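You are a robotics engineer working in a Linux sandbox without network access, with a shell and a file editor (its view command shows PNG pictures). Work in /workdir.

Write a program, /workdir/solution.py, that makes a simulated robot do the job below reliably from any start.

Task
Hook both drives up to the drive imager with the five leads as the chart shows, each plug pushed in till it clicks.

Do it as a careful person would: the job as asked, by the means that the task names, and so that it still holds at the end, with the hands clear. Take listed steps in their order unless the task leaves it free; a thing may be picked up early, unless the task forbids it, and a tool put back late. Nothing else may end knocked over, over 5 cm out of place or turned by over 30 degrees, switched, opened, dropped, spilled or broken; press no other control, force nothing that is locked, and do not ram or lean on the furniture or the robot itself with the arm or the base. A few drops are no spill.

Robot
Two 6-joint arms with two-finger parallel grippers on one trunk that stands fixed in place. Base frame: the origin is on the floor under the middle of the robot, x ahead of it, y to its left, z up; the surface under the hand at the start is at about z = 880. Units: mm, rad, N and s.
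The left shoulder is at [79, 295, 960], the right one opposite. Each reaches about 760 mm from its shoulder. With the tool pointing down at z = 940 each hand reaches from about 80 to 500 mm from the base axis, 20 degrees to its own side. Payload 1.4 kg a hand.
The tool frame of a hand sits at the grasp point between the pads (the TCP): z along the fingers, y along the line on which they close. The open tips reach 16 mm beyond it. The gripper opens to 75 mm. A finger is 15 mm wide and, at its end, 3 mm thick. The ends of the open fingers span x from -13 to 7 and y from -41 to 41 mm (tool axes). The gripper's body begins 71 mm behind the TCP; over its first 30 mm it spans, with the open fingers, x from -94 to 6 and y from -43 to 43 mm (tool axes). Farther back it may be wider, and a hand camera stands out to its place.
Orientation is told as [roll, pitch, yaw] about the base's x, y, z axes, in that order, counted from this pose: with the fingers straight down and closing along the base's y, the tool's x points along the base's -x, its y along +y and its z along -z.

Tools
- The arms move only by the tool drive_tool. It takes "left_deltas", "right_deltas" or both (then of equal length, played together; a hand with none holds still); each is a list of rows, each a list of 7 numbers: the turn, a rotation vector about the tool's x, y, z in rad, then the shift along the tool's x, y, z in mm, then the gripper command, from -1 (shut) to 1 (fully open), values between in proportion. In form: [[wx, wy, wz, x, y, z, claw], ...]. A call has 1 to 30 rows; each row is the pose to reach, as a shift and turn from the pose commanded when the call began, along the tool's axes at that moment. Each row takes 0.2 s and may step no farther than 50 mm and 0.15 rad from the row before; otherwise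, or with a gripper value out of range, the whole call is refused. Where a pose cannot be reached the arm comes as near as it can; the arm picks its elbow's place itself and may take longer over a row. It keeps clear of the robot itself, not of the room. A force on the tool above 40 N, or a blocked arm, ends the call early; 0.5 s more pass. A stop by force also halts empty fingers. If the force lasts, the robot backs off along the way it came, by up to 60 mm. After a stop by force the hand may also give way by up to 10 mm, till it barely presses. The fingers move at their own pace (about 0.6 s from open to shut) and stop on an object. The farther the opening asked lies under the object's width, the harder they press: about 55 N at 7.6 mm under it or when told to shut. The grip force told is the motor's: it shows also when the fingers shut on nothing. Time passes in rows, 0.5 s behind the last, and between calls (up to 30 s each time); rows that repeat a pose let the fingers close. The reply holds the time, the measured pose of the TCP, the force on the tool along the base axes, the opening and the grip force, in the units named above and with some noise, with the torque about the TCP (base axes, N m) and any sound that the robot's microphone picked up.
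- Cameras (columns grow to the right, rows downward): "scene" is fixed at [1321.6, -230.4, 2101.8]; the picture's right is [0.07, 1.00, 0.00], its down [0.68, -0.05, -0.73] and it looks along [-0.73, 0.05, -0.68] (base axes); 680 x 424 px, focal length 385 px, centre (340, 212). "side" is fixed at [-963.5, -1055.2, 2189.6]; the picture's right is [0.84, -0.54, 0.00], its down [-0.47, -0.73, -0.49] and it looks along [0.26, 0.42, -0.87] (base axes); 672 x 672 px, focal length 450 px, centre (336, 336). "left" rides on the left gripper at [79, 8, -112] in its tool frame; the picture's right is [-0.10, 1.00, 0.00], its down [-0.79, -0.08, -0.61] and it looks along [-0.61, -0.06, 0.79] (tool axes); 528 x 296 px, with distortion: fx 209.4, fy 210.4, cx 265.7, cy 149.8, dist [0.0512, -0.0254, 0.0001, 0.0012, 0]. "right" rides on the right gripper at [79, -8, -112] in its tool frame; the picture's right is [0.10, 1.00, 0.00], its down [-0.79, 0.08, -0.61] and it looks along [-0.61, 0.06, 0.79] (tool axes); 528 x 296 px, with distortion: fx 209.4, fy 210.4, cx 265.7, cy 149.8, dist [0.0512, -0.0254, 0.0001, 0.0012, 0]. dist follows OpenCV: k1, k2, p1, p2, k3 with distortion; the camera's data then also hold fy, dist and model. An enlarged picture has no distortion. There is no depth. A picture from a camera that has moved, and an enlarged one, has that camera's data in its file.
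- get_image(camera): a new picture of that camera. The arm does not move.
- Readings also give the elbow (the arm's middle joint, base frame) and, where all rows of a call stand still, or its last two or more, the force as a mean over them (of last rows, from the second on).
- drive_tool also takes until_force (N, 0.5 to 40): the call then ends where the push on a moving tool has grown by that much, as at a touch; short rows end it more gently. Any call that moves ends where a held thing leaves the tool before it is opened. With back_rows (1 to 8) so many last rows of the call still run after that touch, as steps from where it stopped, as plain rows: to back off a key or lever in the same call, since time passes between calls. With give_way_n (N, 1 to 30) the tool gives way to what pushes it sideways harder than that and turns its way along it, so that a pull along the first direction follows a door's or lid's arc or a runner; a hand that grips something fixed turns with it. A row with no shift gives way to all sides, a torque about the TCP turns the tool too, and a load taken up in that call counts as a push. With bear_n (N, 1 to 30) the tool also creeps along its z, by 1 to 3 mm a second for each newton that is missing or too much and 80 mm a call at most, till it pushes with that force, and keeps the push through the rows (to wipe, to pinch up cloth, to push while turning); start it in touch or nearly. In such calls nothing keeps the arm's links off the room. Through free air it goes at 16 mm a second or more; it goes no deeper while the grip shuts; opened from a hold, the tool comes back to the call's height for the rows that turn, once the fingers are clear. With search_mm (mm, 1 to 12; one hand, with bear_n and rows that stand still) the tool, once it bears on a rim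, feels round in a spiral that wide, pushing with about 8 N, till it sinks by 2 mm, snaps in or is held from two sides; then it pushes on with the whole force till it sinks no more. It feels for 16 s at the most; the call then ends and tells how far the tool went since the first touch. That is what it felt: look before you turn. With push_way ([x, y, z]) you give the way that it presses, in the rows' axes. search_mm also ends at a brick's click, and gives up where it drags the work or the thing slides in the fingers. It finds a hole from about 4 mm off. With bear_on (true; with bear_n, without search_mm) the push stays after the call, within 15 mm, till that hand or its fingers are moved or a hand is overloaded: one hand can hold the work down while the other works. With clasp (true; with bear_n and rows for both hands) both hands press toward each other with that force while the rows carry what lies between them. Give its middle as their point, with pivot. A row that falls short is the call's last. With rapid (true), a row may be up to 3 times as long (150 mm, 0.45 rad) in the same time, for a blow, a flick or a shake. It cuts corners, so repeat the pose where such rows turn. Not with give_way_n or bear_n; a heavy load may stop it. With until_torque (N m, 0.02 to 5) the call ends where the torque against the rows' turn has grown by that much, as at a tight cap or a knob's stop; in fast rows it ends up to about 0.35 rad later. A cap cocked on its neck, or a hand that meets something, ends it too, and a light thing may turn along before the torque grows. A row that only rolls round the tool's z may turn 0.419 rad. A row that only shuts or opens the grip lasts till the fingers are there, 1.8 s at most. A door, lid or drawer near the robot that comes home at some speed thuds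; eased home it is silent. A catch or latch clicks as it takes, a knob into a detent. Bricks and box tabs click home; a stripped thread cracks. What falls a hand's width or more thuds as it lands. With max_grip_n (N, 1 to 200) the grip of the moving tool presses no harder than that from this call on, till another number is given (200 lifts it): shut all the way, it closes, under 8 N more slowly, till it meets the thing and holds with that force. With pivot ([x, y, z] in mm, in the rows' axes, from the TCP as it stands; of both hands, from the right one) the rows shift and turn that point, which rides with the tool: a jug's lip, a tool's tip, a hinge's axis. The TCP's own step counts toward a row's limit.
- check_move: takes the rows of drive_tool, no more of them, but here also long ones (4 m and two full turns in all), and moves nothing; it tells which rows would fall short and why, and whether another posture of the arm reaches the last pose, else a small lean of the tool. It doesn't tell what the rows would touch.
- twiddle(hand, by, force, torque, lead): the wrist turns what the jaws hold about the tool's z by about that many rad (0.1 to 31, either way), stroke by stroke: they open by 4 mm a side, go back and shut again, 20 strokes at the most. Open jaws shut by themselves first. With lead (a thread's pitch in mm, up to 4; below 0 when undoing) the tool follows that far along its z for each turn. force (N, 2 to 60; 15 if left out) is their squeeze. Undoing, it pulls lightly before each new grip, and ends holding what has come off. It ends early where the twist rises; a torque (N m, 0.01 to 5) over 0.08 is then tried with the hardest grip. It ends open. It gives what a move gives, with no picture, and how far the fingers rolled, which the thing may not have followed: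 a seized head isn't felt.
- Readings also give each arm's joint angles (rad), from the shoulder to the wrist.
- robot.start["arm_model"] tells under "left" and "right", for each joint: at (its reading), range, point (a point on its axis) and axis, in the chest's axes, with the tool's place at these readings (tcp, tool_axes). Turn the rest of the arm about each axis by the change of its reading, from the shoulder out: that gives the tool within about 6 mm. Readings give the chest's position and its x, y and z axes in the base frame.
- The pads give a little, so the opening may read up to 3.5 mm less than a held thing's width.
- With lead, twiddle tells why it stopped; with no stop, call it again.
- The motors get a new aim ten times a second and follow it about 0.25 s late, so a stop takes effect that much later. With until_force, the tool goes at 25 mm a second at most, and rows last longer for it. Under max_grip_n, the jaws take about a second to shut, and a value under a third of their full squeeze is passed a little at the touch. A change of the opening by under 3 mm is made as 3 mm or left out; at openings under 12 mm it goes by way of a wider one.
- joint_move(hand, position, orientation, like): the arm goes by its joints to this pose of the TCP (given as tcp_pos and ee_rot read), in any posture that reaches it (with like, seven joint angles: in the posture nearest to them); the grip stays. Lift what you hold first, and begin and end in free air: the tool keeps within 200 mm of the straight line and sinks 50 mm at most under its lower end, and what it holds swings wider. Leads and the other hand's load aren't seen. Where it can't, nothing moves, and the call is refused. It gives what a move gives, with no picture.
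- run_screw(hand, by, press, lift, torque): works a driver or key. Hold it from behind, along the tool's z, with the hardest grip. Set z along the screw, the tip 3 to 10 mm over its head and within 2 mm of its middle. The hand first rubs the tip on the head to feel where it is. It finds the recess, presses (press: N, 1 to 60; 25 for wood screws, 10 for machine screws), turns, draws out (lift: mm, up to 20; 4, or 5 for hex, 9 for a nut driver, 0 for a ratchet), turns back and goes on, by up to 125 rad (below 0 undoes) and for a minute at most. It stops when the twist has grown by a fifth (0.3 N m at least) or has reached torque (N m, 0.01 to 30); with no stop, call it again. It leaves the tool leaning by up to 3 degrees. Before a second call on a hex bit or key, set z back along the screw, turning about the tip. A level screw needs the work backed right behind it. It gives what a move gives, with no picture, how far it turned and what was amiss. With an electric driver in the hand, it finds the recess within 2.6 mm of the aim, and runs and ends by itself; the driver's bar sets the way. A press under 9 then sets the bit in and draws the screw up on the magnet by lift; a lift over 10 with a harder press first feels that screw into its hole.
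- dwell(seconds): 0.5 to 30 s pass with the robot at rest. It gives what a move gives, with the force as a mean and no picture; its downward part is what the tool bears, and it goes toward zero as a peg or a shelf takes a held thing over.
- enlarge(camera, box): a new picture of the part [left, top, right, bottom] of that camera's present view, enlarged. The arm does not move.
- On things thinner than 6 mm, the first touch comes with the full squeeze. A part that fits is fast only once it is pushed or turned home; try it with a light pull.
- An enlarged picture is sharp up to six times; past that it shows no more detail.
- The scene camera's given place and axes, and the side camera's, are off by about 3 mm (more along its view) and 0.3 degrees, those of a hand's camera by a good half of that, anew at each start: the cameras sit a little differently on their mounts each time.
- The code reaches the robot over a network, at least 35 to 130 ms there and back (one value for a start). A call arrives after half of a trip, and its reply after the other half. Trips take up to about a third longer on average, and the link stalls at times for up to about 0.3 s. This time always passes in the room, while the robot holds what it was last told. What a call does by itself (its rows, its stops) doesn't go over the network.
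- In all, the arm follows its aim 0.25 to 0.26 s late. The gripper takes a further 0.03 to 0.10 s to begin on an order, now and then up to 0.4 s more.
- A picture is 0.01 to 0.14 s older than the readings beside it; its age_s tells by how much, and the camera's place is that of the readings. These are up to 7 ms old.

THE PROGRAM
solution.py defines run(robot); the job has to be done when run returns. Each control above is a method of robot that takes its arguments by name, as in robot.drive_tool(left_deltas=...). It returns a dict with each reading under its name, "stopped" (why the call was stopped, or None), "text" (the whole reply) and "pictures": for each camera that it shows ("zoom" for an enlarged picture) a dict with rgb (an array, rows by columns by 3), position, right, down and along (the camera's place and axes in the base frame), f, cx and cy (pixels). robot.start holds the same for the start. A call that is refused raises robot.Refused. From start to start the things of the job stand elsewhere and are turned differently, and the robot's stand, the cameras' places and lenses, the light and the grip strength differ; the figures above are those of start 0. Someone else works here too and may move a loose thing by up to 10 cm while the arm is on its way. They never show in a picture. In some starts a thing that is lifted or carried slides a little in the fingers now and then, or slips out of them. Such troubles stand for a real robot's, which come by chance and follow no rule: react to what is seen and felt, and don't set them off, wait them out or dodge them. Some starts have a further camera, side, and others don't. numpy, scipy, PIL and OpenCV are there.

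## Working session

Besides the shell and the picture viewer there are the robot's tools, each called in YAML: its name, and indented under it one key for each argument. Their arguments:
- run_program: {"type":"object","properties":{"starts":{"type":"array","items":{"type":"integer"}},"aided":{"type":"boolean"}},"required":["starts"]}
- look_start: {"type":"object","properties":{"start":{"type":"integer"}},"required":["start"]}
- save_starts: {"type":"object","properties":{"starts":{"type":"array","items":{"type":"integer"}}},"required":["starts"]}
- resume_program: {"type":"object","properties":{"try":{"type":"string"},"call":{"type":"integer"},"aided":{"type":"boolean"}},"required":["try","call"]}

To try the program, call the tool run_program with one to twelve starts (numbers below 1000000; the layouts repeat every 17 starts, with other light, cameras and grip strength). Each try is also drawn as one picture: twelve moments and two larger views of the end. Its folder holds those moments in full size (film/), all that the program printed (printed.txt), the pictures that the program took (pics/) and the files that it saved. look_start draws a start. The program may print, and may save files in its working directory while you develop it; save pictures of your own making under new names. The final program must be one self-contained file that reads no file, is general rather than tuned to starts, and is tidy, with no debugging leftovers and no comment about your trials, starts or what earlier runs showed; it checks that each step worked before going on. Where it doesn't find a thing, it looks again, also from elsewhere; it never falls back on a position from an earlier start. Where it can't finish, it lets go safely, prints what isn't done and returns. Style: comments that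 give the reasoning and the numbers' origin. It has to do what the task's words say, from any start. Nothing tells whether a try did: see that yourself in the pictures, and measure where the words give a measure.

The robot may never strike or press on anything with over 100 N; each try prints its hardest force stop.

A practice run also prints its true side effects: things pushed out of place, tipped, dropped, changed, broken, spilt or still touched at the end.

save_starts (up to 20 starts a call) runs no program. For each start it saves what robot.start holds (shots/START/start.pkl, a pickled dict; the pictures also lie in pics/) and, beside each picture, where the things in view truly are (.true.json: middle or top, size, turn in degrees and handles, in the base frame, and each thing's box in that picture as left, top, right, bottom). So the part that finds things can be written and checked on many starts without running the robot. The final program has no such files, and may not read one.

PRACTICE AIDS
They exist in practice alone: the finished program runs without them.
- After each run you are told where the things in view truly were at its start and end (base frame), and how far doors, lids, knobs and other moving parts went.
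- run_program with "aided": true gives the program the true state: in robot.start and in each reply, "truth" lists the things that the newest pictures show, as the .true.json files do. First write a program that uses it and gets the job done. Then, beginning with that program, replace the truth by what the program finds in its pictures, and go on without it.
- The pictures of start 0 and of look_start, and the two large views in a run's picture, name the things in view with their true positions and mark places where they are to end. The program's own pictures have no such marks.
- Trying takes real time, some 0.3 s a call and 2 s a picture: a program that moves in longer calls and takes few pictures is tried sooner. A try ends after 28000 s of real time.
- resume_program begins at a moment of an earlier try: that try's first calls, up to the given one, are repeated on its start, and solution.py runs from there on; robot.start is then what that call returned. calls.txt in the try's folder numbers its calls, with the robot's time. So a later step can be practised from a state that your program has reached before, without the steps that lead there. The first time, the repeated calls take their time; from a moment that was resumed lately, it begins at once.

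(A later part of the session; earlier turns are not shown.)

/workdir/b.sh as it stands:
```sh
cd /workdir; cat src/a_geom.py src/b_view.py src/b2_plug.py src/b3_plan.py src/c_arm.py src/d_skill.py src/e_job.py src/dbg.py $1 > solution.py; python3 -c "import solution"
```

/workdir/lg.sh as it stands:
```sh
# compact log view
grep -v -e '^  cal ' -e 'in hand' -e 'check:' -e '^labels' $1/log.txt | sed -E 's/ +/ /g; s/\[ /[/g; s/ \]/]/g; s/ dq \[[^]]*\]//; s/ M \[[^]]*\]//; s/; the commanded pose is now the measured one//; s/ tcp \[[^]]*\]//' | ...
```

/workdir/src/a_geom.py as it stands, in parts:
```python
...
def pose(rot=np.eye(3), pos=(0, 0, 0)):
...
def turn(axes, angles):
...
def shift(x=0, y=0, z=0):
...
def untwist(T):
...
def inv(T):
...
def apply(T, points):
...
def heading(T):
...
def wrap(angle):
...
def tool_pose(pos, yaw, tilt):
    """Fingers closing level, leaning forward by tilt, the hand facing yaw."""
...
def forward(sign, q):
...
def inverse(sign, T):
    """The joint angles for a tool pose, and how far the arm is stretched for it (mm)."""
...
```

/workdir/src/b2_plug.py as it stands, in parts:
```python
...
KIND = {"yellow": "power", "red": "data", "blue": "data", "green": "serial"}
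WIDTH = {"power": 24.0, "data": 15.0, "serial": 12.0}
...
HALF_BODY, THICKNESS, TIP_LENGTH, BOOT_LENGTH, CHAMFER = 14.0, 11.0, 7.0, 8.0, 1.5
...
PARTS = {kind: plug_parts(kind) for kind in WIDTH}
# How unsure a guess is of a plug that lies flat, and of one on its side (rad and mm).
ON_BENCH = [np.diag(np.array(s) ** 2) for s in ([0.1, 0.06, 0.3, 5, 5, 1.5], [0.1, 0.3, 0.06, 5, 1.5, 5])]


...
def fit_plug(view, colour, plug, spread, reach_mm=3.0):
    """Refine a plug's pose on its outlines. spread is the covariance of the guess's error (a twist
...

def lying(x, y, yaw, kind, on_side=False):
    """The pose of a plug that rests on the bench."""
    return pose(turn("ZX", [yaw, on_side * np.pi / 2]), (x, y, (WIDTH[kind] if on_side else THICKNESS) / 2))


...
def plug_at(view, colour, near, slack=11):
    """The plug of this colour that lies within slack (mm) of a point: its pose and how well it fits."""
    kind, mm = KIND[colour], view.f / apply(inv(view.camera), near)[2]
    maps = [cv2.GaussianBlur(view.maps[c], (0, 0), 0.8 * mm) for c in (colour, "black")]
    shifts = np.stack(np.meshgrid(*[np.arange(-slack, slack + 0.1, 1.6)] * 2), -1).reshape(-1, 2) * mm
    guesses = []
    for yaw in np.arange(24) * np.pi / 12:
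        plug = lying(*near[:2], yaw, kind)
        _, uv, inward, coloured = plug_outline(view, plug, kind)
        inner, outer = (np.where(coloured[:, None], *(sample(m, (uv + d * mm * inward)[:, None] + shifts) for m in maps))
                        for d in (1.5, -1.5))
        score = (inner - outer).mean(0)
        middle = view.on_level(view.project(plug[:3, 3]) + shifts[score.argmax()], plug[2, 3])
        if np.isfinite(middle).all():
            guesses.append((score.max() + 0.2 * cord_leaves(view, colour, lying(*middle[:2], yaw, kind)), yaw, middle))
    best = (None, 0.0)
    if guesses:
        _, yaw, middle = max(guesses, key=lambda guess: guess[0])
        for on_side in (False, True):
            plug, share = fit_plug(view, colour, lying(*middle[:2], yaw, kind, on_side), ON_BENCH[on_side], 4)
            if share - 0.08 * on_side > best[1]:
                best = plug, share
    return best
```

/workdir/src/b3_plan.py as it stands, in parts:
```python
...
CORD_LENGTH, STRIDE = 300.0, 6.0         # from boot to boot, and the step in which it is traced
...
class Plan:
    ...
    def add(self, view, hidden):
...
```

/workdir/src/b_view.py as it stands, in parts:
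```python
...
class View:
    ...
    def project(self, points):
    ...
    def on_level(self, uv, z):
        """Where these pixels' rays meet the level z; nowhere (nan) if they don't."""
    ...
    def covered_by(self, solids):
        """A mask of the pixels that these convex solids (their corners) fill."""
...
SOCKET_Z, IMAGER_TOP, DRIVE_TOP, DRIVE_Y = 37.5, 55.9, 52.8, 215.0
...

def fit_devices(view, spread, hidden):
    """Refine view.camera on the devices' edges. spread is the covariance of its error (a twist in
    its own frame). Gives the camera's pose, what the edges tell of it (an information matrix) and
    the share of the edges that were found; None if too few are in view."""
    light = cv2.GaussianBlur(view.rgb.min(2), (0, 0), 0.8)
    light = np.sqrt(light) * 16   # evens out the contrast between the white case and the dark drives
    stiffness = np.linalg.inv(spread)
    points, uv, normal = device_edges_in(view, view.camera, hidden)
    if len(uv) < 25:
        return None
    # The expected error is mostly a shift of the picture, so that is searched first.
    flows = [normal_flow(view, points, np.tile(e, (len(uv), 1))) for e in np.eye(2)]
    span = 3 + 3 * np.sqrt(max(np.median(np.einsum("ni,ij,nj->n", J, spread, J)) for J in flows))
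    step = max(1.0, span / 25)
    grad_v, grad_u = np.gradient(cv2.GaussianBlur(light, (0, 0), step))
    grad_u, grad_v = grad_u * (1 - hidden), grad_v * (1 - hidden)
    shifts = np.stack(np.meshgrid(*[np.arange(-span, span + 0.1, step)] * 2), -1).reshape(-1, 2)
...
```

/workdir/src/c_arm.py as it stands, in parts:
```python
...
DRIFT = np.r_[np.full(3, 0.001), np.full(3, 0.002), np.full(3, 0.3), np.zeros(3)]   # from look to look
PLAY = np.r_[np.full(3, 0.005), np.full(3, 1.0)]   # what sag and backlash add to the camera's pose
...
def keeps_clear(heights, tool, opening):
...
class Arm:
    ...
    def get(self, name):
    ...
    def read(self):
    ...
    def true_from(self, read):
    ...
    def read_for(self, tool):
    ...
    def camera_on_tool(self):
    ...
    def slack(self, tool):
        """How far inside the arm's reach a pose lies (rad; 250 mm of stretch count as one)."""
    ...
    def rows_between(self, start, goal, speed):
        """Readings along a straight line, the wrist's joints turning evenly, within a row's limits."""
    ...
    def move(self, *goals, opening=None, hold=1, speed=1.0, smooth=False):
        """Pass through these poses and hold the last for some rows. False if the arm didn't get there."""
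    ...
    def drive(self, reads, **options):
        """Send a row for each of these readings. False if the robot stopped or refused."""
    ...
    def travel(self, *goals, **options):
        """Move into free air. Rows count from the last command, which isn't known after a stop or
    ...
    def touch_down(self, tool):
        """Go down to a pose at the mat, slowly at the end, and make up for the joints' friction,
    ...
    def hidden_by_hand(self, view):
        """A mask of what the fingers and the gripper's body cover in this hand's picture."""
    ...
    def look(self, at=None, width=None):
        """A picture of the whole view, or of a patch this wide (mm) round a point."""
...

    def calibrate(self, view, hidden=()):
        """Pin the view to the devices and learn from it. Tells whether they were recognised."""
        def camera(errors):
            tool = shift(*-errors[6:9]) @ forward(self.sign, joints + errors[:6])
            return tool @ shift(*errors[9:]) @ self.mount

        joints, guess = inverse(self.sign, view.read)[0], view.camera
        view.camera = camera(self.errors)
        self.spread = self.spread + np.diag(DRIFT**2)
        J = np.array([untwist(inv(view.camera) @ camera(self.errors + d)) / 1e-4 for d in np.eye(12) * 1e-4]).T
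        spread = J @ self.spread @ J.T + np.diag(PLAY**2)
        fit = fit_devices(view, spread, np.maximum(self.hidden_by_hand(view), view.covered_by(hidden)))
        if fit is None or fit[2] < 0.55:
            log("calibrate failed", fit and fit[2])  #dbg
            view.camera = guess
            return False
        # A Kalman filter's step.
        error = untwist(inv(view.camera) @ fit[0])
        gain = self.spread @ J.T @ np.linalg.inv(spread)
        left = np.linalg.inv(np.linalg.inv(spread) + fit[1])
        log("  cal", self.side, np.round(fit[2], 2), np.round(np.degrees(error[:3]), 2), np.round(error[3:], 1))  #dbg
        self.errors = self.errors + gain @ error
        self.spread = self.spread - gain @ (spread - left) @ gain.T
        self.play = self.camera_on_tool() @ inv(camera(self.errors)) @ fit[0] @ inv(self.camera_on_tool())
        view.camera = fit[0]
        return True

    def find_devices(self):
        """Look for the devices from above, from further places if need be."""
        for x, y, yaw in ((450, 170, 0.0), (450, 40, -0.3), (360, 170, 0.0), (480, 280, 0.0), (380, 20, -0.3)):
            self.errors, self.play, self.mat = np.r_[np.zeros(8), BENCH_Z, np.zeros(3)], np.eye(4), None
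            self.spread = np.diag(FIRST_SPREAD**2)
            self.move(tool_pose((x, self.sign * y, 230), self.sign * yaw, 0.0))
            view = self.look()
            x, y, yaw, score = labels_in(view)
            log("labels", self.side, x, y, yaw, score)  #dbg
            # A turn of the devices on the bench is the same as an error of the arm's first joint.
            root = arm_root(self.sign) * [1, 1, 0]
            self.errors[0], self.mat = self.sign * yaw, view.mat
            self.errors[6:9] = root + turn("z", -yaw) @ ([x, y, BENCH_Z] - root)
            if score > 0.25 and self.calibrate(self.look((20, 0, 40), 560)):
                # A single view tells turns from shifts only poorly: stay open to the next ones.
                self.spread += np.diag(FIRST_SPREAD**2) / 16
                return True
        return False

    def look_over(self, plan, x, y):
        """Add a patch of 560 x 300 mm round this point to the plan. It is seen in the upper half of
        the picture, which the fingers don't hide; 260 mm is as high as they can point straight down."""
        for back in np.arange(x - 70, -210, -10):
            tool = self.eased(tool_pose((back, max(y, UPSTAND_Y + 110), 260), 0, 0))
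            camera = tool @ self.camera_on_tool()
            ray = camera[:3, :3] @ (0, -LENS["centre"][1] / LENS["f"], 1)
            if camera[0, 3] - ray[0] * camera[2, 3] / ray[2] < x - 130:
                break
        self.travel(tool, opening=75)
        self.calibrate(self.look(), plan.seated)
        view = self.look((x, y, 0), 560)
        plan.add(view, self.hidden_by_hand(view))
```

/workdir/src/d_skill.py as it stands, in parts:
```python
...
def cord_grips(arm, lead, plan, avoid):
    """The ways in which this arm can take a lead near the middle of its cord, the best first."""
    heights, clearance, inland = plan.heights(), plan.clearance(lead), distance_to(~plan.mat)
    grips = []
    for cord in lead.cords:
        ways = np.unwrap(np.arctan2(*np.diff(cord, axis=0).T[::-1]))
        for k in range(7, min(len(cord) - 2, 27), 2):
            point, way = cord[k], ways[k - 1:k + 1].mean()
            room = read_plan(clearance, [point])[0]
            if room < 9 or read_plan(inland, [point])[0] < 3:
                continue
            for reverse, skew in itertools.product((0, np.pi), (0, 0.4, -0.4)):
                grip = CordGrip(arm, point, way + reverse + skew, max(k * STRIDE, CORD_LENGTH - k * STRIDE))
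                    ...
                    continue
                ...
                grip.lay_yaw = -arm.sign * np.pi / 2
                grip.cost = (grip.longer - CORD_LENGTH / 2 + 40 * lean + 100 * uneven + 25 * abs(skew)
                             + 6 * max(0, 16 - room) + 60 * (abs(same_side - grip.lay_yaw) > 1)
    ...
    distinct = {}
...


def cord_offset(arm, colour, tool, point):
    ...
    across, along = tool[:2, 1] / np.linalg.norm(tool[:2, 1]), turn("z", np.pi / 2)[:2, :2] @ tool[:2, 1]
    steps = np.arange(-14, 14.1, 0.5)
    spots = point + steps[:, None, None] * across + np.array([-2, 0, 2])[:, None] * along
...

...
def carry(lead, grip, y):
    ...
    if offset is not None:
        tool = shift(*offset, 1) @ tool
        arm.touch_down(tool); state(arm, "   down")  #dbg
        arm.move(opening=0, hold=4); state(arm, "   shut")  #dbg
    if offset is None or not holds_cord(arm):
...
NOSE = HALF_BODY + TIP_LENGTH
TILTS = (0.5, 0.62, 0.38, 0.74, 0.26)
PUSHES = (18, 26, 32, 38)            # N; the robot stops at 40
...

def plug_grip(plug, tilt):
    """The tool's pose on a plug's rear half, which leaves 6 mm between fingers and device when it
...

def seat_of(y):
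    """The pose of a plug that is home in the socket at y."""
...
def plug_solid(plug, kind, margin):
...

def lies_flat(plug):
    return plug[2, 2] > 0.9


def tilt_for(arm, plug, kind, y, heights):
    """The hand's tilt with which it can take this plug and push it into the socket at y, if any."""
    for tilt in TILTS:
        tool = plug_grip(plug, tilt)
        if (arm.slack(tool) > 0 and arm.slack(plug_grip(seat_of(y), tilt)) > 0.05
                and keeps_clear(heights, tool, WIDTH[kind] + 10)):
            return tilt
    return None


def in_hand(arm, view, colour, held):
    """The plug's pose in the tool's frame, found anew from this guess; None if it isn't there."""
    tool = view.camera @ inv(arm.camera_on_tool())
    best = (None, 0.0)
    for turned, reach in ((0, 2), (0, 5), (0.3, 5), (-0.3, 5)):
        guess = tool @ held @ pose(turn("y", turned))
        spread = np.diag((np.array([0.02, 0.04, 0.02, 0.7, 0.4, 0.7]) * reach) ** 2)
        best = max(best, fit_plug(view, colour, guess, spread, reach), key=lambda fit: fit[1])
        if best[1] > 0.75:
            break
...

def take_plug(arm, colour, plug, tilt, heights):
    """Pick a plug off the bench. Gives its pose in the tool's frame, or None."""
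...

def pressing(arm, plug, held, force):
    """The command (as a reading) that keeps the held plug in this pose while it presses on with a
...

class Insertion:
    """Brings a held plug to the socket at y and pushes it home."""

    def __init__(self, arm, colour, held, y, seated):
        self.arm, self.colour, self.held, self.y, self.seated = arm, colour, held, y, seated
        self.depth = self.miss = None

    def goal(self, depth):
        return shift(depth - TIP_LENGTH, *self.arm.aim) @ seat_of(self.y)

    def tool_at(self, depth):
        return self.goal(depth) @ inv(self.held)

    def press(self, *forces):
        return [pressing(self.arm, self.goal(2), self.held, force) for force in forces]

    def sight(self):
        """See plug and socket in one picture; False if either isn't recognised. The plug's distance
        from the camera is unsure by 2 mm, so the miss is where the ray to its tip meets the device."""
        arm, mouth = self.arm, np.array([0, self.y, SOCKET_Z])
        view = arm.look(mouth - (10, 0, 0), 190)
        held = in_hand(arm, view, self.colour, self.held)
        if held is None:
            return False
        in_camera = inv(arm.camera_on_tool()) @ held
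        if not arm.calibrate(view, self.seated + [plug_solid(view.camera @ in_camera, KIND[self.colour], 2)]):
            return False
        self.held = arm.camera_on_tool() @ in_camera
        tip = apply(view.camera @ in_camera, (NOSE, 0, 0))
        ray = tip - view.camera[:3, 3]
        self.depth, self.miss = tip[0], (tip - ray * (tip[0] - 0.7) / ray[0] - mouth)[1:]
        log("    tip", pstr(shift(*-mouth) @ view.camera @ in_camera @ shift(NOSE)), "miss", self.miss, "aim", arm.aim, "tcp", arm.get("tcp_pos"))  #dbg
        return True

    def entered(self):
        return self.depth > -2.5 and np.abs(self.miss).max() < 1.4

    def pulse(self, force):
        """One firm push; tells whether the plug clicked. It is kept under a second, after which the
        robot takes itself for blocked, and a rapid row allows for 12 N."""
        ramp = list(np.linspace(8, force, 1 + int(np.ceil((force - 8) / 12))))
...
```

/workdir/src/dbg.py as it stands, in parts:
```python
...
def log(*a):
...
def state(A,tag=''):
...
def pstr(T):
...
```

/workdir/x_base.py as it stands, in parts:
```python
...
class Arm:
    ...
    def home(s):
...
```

View /workdir/v/m.png

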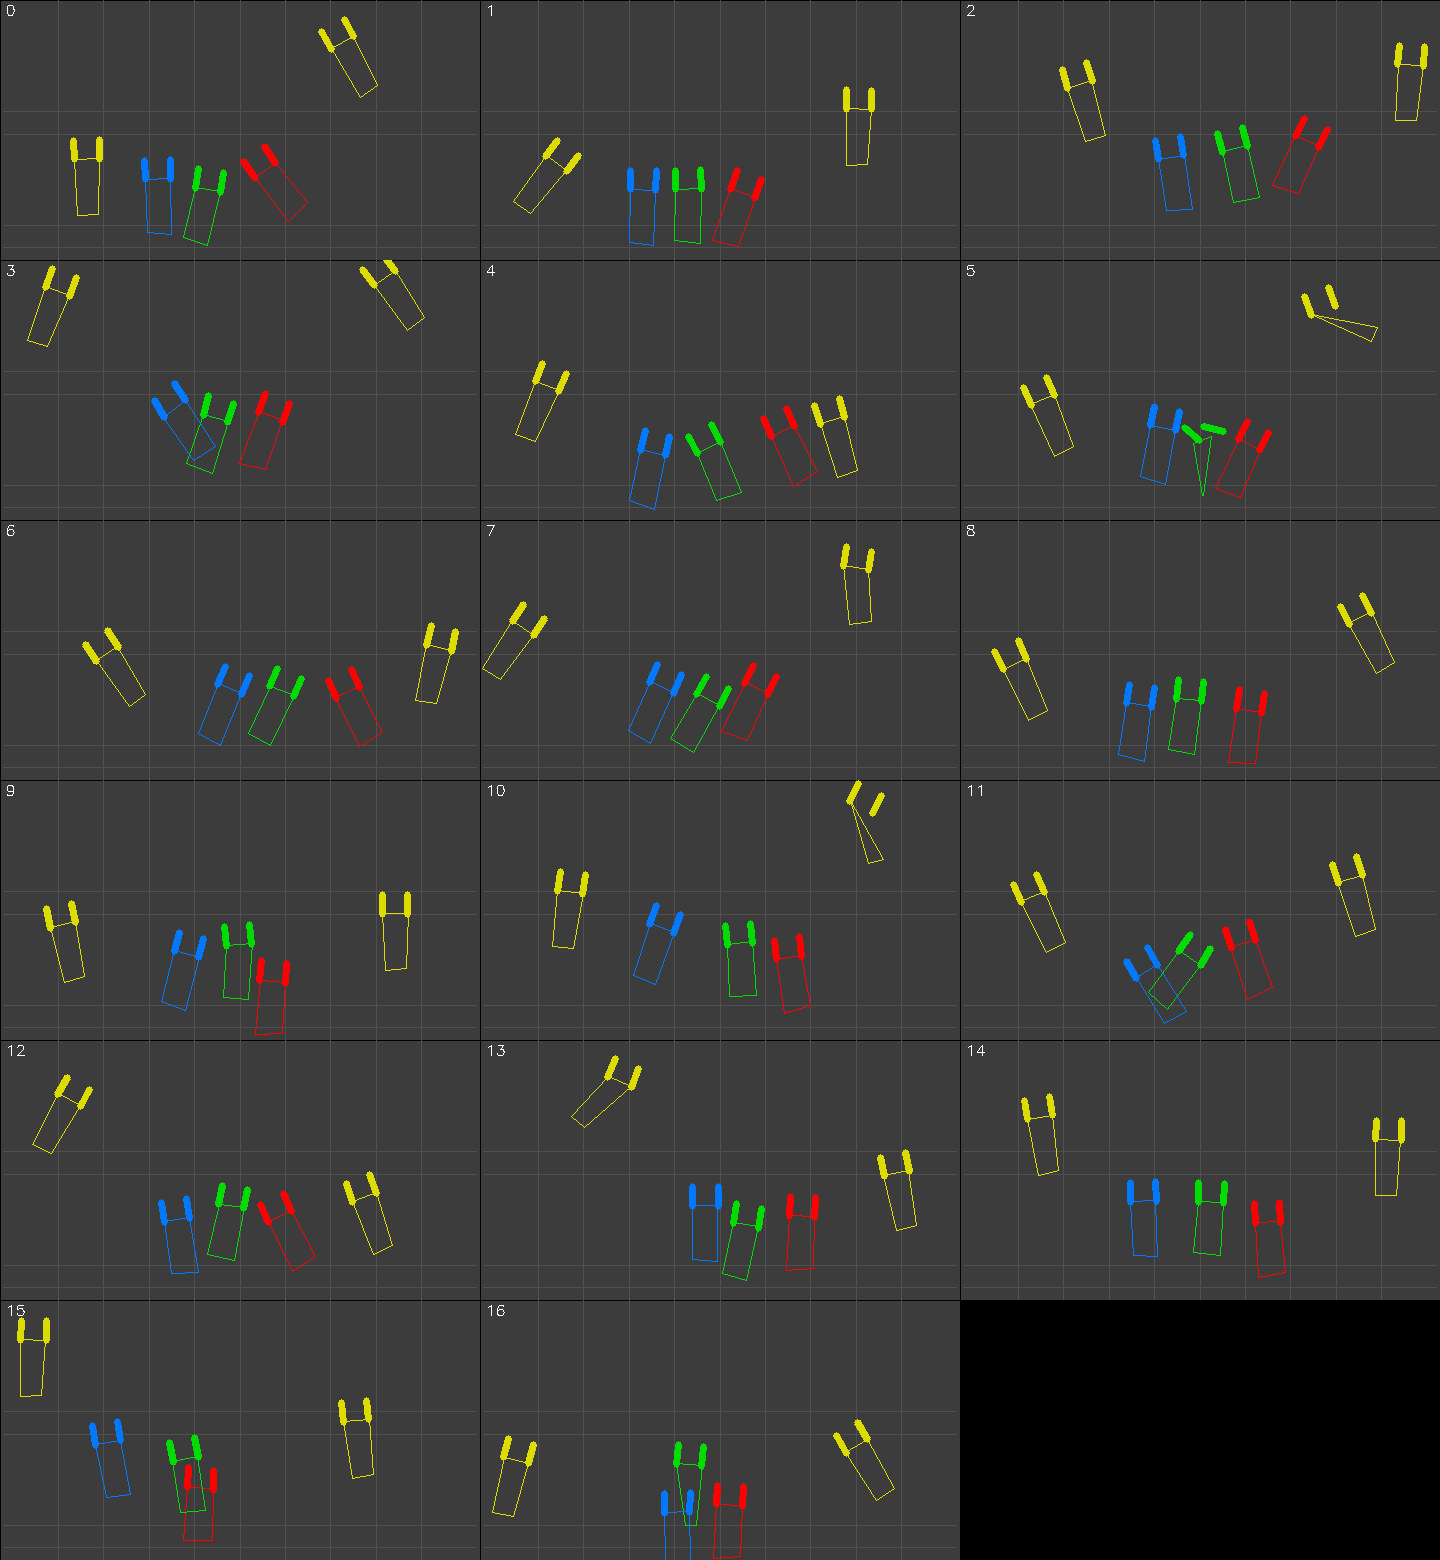

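```bash
cd /workdir; cp -r src src_022; python3 - <<'EOF'
import re
def sub(f,a,b,n=1):
    s=open(f).read(); assert s.count(a)>=1,(f,a); open(f,'w').write(s.replace(a,b) if n==0 else s.replace(a,b,n))
# --- device fit with fewer edges
sub('src/b_view.py','def fit_devices(view, spread, hidden):','def fit_devices(view, spread, hidden, least):')
sub('src/b_view.py','the share of the edges that were found; None if too few are in view."""','the share of the edges that were found; None if fewer edge points than least are in view."""')
sub('src/b_view.py','if len(uv) < 25:','if len(uv) < least:',0)
s=open('src/c_arm.py').read()
a=s.index('    def calibrate(self'); b=s.index('    def find_devices')
s=s[:a]+'''    def calibrate(self, views, hidden=()):
        """Pin pictures from one pose, the widest first, to the devices and learn from that. Tells
        whether the devices were recognised."""
        def camera(errors):
            tool = shift(*-errors[6:9]) @ forward(self.sign, joints + errors[:6])
            return tool @ shift(*errors[9:]) @ self.mount

        joints = inverse(self.sign, views[0].read)[0]
        expected = camera(self.errors)
        self.spread = self.spread + np.diag(DRIFT**2)
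        J = np.array([untwist(inv(expected) @ camera(self.errors + d)) / 1e-4 for d in np.eye(12) * 1e-4]).T
        spread = J @ self.spread @ J.T + np.diag(PLAY**2)
        found, left = expected, spread
        for view in views:
            guess, view.camera = view.camera, found
            mask = np.maximum(self.hidden_by_hand(view), view.covered_by(hidden))
            fit = fit_devices(view, left, mask, least=25 if found is expected else 10)
            view.camera = guess
            log("  cal fit", fit and round(fit[2], 2), fit and untwist(inv(found) @ fit[0]) * [57, 57, 57, 1, 1, 1])  #dbg
            if fit and fit[2] > 0.5:
                found, left = fit[0], np.linalg.inv(np.linalg.inv(left) + fit[1])
        if found is expected:
            log("calibrate failed", fit and fit[2])  #dbg
            return False
        # A Kalman filter's step.
        gain = self.spread @ J.T @ np.linalg.inv(spread)
        self.errors = self.errors + gain @ untwist(inv(expected) @ found)
        self.spread = self.spread - gain @ (spread - left) @ gain.T
        self.play = self.camera_on_tool() @ inv(camera(self.errors)) @ found @ inv(self.camera_on_tool())
        for view in views:
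            view.camera = found
        return True

'''+s[b:]
s=s.replace('self.calibrate(self.look((20, 0, 40), 560))','self.calibrate([self.look((20, 0, 40), 560)])')
s=s.replace('''        self.travel(tool, opening=75)
        self.calibrate(self.look(), plan.seated)
        view = self.look((x, y, 0), 560)
        plan.add(view, self.hidden_by_hand(view))
''','''        self.travel(tool, opening=75)
        self.calibrate([self.look()], plan.seated)
        for opening in (75, 0):      # what the open fingers' ends hide, the shut ones show
            if opening != self.opening:
                self.move(opening=opening, hold=2)
            view = self.look((x, y, 0), 560)
            plan.add(view, self.hidden_by_hand(view))
''')
open('src/c_arm.py','w').write(s)
EOF
sh lg.sh runs/022_start1 170 | grep -E 'seen|PLUG|CARRY|=====|FAILED' | head -70
```

```text
===== ('source serial', 'imager source serial')
16 seen blue (-101,76,-1) (-99,132,-2) [300, 300] | green (-98,-23,2) (-100,32,1) [300, 300] | red (-99,-96,-20) (-119,-149,-20) [300, 300] | yellow (-63,261,-37) [288]
CARRY blue [-100.65 104.47] by right at [-251. 106.35] longer 150.0 lean 0.14 to -228.0 cost 8 16
 CARRY FAILED
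30 seen blue (-101,76,-1) (-99,132,-2) [300, 300] | green (-98,-23,2) (-100,32,1) [300, 300] | red (-119,-149,-20) (-99,-96,-20) [300, 300] | yellow (-63,260,-37) [288]
CARRY blue [-100.76 104.16] by right at [-232.42 140.05] longer 186.0 lean 0.26 to -228.0 cost 61 69
55 seen blue (-118,-173,41 SIDE) (-98,-314,-55) [168, 156] | green (-100,32,1) (-98,-23,2) [300, 300] | red (-99,-96,-20) (-118,-148,-17) [300, 300] | yellow (-63,260,-37
CARRY green [-99.41 4.44] by left at [-248.47 3.23] longer 150.0 lean 0.0 to 90.0 cost 0 0
76 seen blue (-118,-173,41 SIDE) (-98,-314,-55) [168, 162] | green (-65,43,-7) (-75,150,15) [300, 300] | red (-99,-96,-20) (-118,-147,-17) [300, 300] | yellow (-63,261,-3
PLUG green [-75.6 150.1 5.6] ypr [15.5 -0.3 2.6] to 177.0 tilt 0.5
94 seen blue (-118,-177,45) [0] | green (-62,48,-36) [258] | red (-100,-97,-20) (-119,-149,-17) [300, 300] | yellow (-64,261,-37) (-31,305,-37) [114, 66]
PLUG green [-62.4 48.1 5.7] ypr [-36.6 0.4 -4.4] to 3 tilt 0.5
===== ('source power', 'imager source power')
117 seen blue (-118,-173,41 SIDE) (-99,-314,-55) [168, 156] | red (-99,-96,-20) (-118,-147,-17) [300, 300] | yellow (-63,261,-37) [288]
120 seen blue (-118,-173,41 SIDE) (-99,-314,-55) [168, 156] | red (-99,-96,-20) (-118,-147,-17) [300, 300] | yellow (-63,261,-37) [288]
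126 seen blue (-118,-173,41 SIDE) (-99,-314,-55) [168, 156] | red (-99,-96,-20) (-118,-147,-17) [300, 300] | yellow (-29,304,-37) (-63,259,-37) [300, 300]
CARRY yellow [-46.61 282.07] by left at [-172.88 363.82] longer 162.0 lean 0.0 to 258.0 cost 22 61
145 seen blue (-117,-173,41 SIDE) (-98,-314,-55) [168, 156] | red (-99,-96,-20) (-118,-148,-17) [300, 300] | yellow (-87,208,-8) (-59,287,0) [300, 300]
PLUG yellow [-59.3 287.9 5.5] ypr [0.9 -1.2 1.6] to 249.0 tilt 0.5
 PUSH FAILED
170 seen blue (-118,-173,41 SIDE) (-98,-314,-54) [168, 156] | red (-99,-96,-20) (-118,-147,-17) [300, 300] | yellow (-63,187,-17) (-58,291,3) [300, 300]
PLUG yellow [-58.7 291.2 5.4] ypr [3.4 -1.1 1.3] to 249.0 tilt 0.5
195 seen red (-99,-97,-20) [138] | yellow (-58,183,-13) [252]
PLUG yellow [-58.5 183.4 5.2] ypr [-13.9 1.1 2.1] to 90 tilt 0.5
===== ('source data', 'imager source data')
230 seen blue (-118,-173,41 SIDE) (-98,-313,-54) [162, 156] | red (-99,-95,-20) (-118,-147,-17) [300, 300]
CARRY red [-109.33 -121.78] by left at [-248.89 -83.83] longer 162.0 lean 0.0 to 168.0 cost 22 67
255 seen blue (-99,-313,-55) (-115,-176,39 SIDE) [162, 162] | red (-63,190,-2) (-80,129,-7) [300, 300]
PLUG red [-63. 190.5 5.3] ypr [-2.7 1.5 -1.] to 210.0 tilt 0.5
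 PUSH FAILED
274 seen blue (-115,-176,39 SIDE) (-98,-314,-54) [162, 156] | red (-77,131,-21) (-63,193,-4) [300, 300]
PLUG red [-63.4 193.1 5.] ypr [-4.8 2.4 1.4] to 210.0 tilt 0.5
 PUSH FAILED
293 seen blue (-115,-176,39 SIDE) (-99,-313,-54) [162, 156] | red (-78,132,-20) (-63,195,-4) [300, 300]
PLUG red [-63.3 195.6 5.4] ypr [-4.9 3.1 4.4] to 210.0 tilt 0.5
 PUSH FAILED
314 seen blue (-115,-176,39 SIDE) (-98,-314,-54) [162, 156] | red (-60,196,-8) (-78,133,-20) [300, 300]
PLUG red [-60.4 196.4 5.2] ypr [-8.3 0.7 1.5] to 210.0 tilt 0.5
332 seen red (-75,130,-26) [258]
PLUG red [-75.1 130.6 5.3] ypr [-26.4 -0.1 2.] to 43 tilt 0.5
 PUSH FAILED
380 seen red (-80,130,-28) [258]
PLUG red [-80.2 130.8 5.2] ypr [-28.3 1. 2.1] to 43 tilt 0.5
===== ('imager target data', 'target data')
414 seen blue (-99,-314,-55) (-115,-176,39 SIDE) [162, 162]
417 seen blue (-99,-314,-55) (-115,-176,39 SIDE) [162, 162] | yellow (76,-399,-1) (77,-342,-1) [300, 300]
423 seen blue (-100,-312,-55) (-116,-175,39 SIDE) [162, 156] | yellow (76,-399,-1) (77,-342,-1) [300, 300]
CARRY blue [-108.35 -244.1] by right at [-109.37 -172.6] longer 150.0 lean 0.0 to -162.0 cost 0 0
 CARRY FAILED
440 seen blue (-116,-176,42 SIDE) (-99,-314,-55) [162, 162]
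443 seen blue (-116,-176,42 SIDE) (-99,-314,-55) [162, 162] | yellow (76,-399,-1) (77,-342,-1) [300, 300]
449 seen blue (-100,-313,-55) (-116,-175,42 SIDE) [162, 156] | yellow (76,-399,-1) (77,-342,-1) [300, 300]
CARRY blue [-108.51 -244.39] by right at [-102.28 -311.31] longer 162.0 lean 0.0 to -162.0 cost 12 12
 CARRY FAILED
465 seen blue (-103,-313,-57) (-115,-176,58) [300, 300]
CARRY blue [-109.44 -245.17] by right at [-212.21 -233.07] longer 150.0 lean 0.0 to -162.0 cost 0 0
484 seen blue (-76,-111,12) (-85,-168,17) [300, 300]
PLUG blue [-76.2 -111.9 5.6] ypr [12.3 -1.8 -0.4] to -92 tilt 0.5
504 seen blue (-74,-168,-22) [300]
PLUG blue [-74.1 -168.3 5.3] ypr [-22.8 -0.4 0.5] to -229.0 tilt 0.5
===== ('imager target power', 'target power')
527 seen 
530 seen yellow (76,-399,-1) (77,-343,-1) [300, 300]
CARRY yellow [76.96 -371.48] by right at [-74.48 -367.76] longer 150.0 lean 0.0 to -96.0 cost 0 53
 CARRY FAILED
547 seen 
550 seen yellow (83,-343,-4) (82,-399,1) [300, 180]
CARRY yellow [83.39 -371.68] by right at [-67.21 -367.66] longer 150.0 lean 0.0 to -96.0 cost 80 133
 CARRY FAILED
567 seen 
```

```bash
cd /workdir; python3 - <<'EOF'
def sub(f,a,b,n=1):
    s=open(f).read(); assert s.count(a)>=1,(f,a); open(f,'w').write(s.replace(a,b) if n==0 else s.replace(a,b,n))
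sub('src/c_arm.py','for opening in (75, 0):      # what the open fingers\' ends hide, the shut ones show','for opening in (75, 14):     # what the fingers hide at one opening shows at the other')
# --- plug search: a third hypothesis, resting on a cord
sub('src/b2_plug.py','''# How unsure a guess is of a plug that lies flat, and of one on its side (rad and mm).
ON_BENCH = [np.diag(np.array(s) ** 2) for s in ([0.1, 0.06, 0.3, 5, 5, 1.5], [0.1, 0.3, 0.06, 5, 1.5, 5])]
''','''# The ways in which a plug can rest (flat, on its side, across a cord): its roll, its height over
# the lowest that this roll allows, how unsure such a guess is (rad and mm), and a handicap.
RESTS = [(0, 0, (0.1, 0.06, 0.3, 5, 5, 1.5), 0.0), (np.pi / 2, 0, (0.1, 0.3, 0.06, 5, 1.5, 5), 0.08),
         (0, 2.5, (0.35, 0.25, 0.3, 5, 5, 2), 0.12)]
''')
sub('src/b2_plug.py','''def lying(x, y, yaw, kind, on_side=False):
    """The pose of a plug that rests on the bench."""
    return pose(turn("ZX", [yaw, on_side * np.pi / 2]), (x, y, (WIDTH[kind] if on_side else THICKNESS) / 2))
''','''def lying(x, y, yaw, kind, roll=0.0):
    """The pose of a plug that rests on the bench."""
    return pose(turn("ZX", [yaw, roll]), (x, y, (WIDTH[kind] * abs(np.sin(roll)) + THICKNESS * abs(np.cos(roll))) / 2))
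''')
sub('src/b2_plug.py','''        for on_side in (False, True):
            plug, share = fit_plug(view, colour, lying(*middle[:2], yaw, kind, on_side), ON_BENCH[on_side], 4)
            if share - 0.08 * on_side > best[1]:
                best = plug, share
''','''        for roll, raised, spread, handicap in RESTS:
            guess = shift(z=raised) @ lying(*middle[:2], yaw, kind, roll)
            guess[:3, 3] = view.on_level(view.project(middle), guess[2, 3])
            plug, share = fit_plug(view, colour, guess, np.diag(np.square(spread)), 4)
            if share - handicap > best[1]:
                best = plug, share
''')
s=open('src/d_skill.py').read()
s=s.replace('steps = np.arange(-14, 14.1, 0.5)','steps = np.arange(-22, 22.1, 0.5)')
s=s.replace('''        tool = shift(*offset, 1) @ tool
        arm.touch_down(tool); state(arm, "   down")  #dbg
''','''        tool = shift(*offset, 0) @ tool
        arm.touch_down(shift(z=-4) @ tool); state(arm, "   down")  #dbg
''')
s=s.replace("grip.cost = (grip.longer - CORD_LENGTH / 2 + 40 * lean","grip.cost = (0.08 * (grip.longer - CORD_LENGTH / 2) ** 2 + 40 * lean")
a=s.index('def plug_grip('); b=s.index('def seat_of')
s=s[:a]+'''def plug_grip(plug, tilt, reverse=False):
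    """The tool's pose on a plug's rear half, which leaves 6 mm between fingers and device when it
    is home. The fingers end 4.5 mm under its middle: on a flat plug, that is 1 mm above the mat."""
    place = apply(plug, (-7, 0, 0))
    height = place[2] - 4.5 + 15 * np.cos(tilt) + 7 * abs(np.sin(tilt))
    return tool_pose((*place[:2], height), heading(plug) + reverse * np.pi, tilt)


'''+s[b:]
a=s.index('def lies_flat('); b=s.index('def in_hand')
s=s[:a]+'''def lies_flat(plug):
    """Shutting fingers roll a plug level from 30 degrees."""
    return abs(plug[2, 1]) < 0.5


def across(plug, kind):
    """How wide the plug is for level fingers."""
    return WIDTH[kind] if abs(plug[2, 1]) < 0.7 else THICKNESS


def can_take(arm, tool, width, heights):
    return arm.slack(tool) > 0 and keeps_clear(heights, tool, width + 10)


def tilt_for(arm, plug, kind, y, heights):
    """The hand's tilt with which it can take this plug and push it into the socket at y, if any."""
    for tilt in TILTS:
        if can_take(arm, plug_grip(plug, tilt), WIDTH[kind], heights) and arm.slack(plug_grip(seat_of(y), tilt)) > 0.05:
            return tilt
    return None


'''+s[b:]
a=s.index('def take_plug('); b=s.index('def pressing')
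s=s[:a]+'''def shut_on(arm, width):
    """Tells whether the fingers hold something this wide; if not, they open again. The pads give
    by about 1 mm, and a cord pinched along with a plug would add 3."""
    arm.move(opening=0, hold=3); state(arm, "   shut")  #dbg
    if -2.6 < arm.get("width") - width < 0.6:
        return True
    arm.move(opening=width + 10, hold=2)
    return False


def take_plug(arm, colour, plug, heights, *grip):
    """Pick a plug off the bench with this grip. Gives its pose in the tool's frame, or None."""
    width = across(plug, KIND[colour])
    tool = plug_grip(plug, *grip)
    if not arm.travel(shift(z=100) @ tool, shift(z=28) @ tool, opening=width + 22):
        return None
    # It may have been moved since the last look.
    found, share = plug_at(arm.look(plug[:3, 3], 100), colour, plug[:3, 3])
    log("   hover", found is not None and pstr(found), share)  #dbg
    if share > 0.55 and across(found, KIND[colour]) == width and abs(wrap(heading(found) - heading(plug))) < 0.4:
        tool = plug_grip(found, *grip)
        if keeps_clear(heights, tool, width + 10):
            arm.opening = width + 10
            short = arm.touch_down(shift(z=-1) @ tool); state(arm, "   down")  #dbg
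            held = inv(arm.tool()) @ found
            if short < 5.5 and shut_on(arm, width):
                # The pads centre it and turn it square to themselves.
                square = np.round(held[1, :3])
                held[:3, :3] = held[:3, :3] @ Rotation.align_vectors([held[1, :3]], [square])[0].as_matrix()
                held[1, 3] = 0
                return held
    arm.travel(shift(z=100) @ tool)
    return None


'''+s[b:]
a=s.index('class Insertion')
s=s[:a]+'''class Insertion:
    """Brings a held plug to the socket at y and pushes it home."""

    def __init__(self, arm, colour, held, y, seated):
        self.arm, self.colour, self.held, self.y, self.seated = arm, colour, held, y, seated
        self.aim = arm.aim
        self.miss = None
        self.stuck = False           # whether the socket holds the plug, though it hasn't clicked

    def goal(self, depth):
        return shift(depth - TIP_LENGTH, *self.aim) @ seat_of(self.y)

    def tool_at(self, depth):
        return self.goal(depth) @ inv(self.held)

    def depth(self):
        return apply(self.arm.tool() @ self.held, (NOSE, 0, 0))[0]

    def press(self, *forces):
        return [pressing(self.arm, self.goal(2), self.held, force) for force in forces]

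    def sight(self):
        """See plug and socket from where the hand is; False if either isn't recognised. The plug's
        distance from the camera is unsure by 2 mm, so the miss is where the ray to its tip meets the device."""
        arm, mouth = self.arm, np.array([0, self.y, SOCKET_Z])
        close = arm.look(mouth - (10, 0, 0), 170)
        held = in_hand(arm, close, self.colour, self.held)
        if held is None:
            return False
        in_camera = inv(arm.camera_on_tool()) @ held
        # The fingers and the plugs hide much of a drive, so the imager has to be in view as well.
        wide = arm.look(mouth * (1, 0.75, 1), 360)
        if not arm.calibrate([wide, close], self.seated + [plug_solid(close.camera @ in_camera, KIND[self.colour], 2)]):
            return False
        self.held = arm.camera_on_tool() @ in_camera
        tip = apply(close.camera @ in_camera, (NOSE, 0, 0))
        ray = tip - close.camera[:3, 3]
        self.miss = (tip - ray * (tip[0] - 0.7) / ray[0] - mouth)[1:]
        log("    tip", pstr(shift(*-mouth) @ close.camera @ in_camera @ shift(NOSE)), "miss", self.miss, "aim", self.aim, "tcp", arm.get("tcp_pos"))  #dbg
        return True

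    def push_home(self):
        """Ever firmer pushes; tells whether the plug clicked. Each is kept under a second, after
        which the robot takes itself for blocked, and a rapid row allows for 12 N."""
        for force in PUSHES:
            ramp = list(np.linspace(8, force, 1 + int(np.ceil((force - 8) / 12))))
            self.arm.drive(self.press(*ramp, *ramp[::-1], 4), rapid=True)
            log("   push", force, self.arm.reply.get("heard"), round(self.depth(), 1), self.arm.get("wrist_force"))  #dbg
            if "snap" in str(self.arm.reply.get("heard")):
                return True
        return False

    def back_off(self):
        """Draw the plug back gently; False if the socket holds it."""
        if self.arm.move(self.tool_at(-22), speed=0.6) and self.depth() < -6:
            return self.arm.move(self.tool_at(-13), speed=0.6)
        self.stuck = self.depth() > -6
        log("   stuck", self.depth())  #dbg
        return False

    def run(self):
        """Tells whether the plug is home."""
        arm, here = self.arm, self.arm.tool()
        # The cord is drawn along well before the plugs that are in, and over their cords.
        over = shift(z=36) @ self.tool_at(-16)
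        rise = shift(np.clip(-45 - here[0, 3], -20, 0), 0, 22) @ here
        if not arm.move(rise, shift(z=over[2, 3] - rise[2, 3]) @ rise, shift(-20) @ over, over, self.tool_at(-13), speed=0.6):
            return False
        for _ in range(6):
            if not self.sight():
                return False
            # One unbroken run: started anew, the joints stick and jump. It ends leaning on with 4 N.
            rows = arm.rows_between(arm.true_from(arm.told), self.tool_at(-12), 0.5)
            arm.drive(rows + [arm.read_for(self.tool_at(d)) for d in (-9, -6, -3, 0, 2)] + self.press(1, 2.5, 4, 4))
            seen = self.sight()
            if seen and self.depth() > -2.5 and np.abs(self.miss).max() < 1.4:
                if self.push_home():
                    arm.aim = (arm.aim + self.aim) / 2
                    return True
            elif seen:
                self.aim = np.clip(self.aim - 0.7 * np.clip(self.miss, -4, 4), -6, 6)
            # The joints' friction accounts for 10 mm at most: beyond that, the cord is caught.
            if not self.back_off() or np.abs(self.miss).max() > 10:
                return False
        return False


def let_go(arm, width):
    """Stop pressing, open a little, since other plugs are near, and rise."""
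    here = arm.tool()
    arm.move(here, hold=0)
    arm.move(opening=width + 10, hold=3)
    arm.travel(shift(-2, 0, 20) @ here, shift(-20, 0, 70) @ here, speed=0.6)


def set_down(arm, width, tool):
    """Carry the held plug to where the tool has this pose, put it on the mat and rise."""
    if arm.get("width") > 1:
        here = arm.tool()
        clear = shift(np.clip(-60 - here[0, 3], -25, 0), 0, 0 if here[2, 3] > 40 else 20) @ here
        if arm.move(clear, shift(z=85 - clear[2, 3]) @ clear, shift(z=70) @ tool, shift(z=25) @ tool, speed=0.6):
            arm.touch_down(shift(z=3) @ tool)
    let_go(arm, width)


def in_socket(view, colour, y):
    """How far the plug in the socket at y stands out of its seat; None if no plug is there."""
    spread = np.diag(np.square([0.02, 0.03, 0.03, 3, 0.4, 0.3]))
    plug, share = max((fit_plug(view, colour, shift(-out) @ seat_of(y), spread, 2.5) for out in (0, 3.5)),
                      key=lambda fit: fit[1])
    log("   in socket", colour, y, pstr(inv(seat_of(y)) @ plug), round(share, 2))  #dbg
    return -HALF_BODY - plug[0, 3] if share > 0.45 else None
'''
open('src/d_skill.py','w').write(s)
EOF
```

```text
(no output)
```

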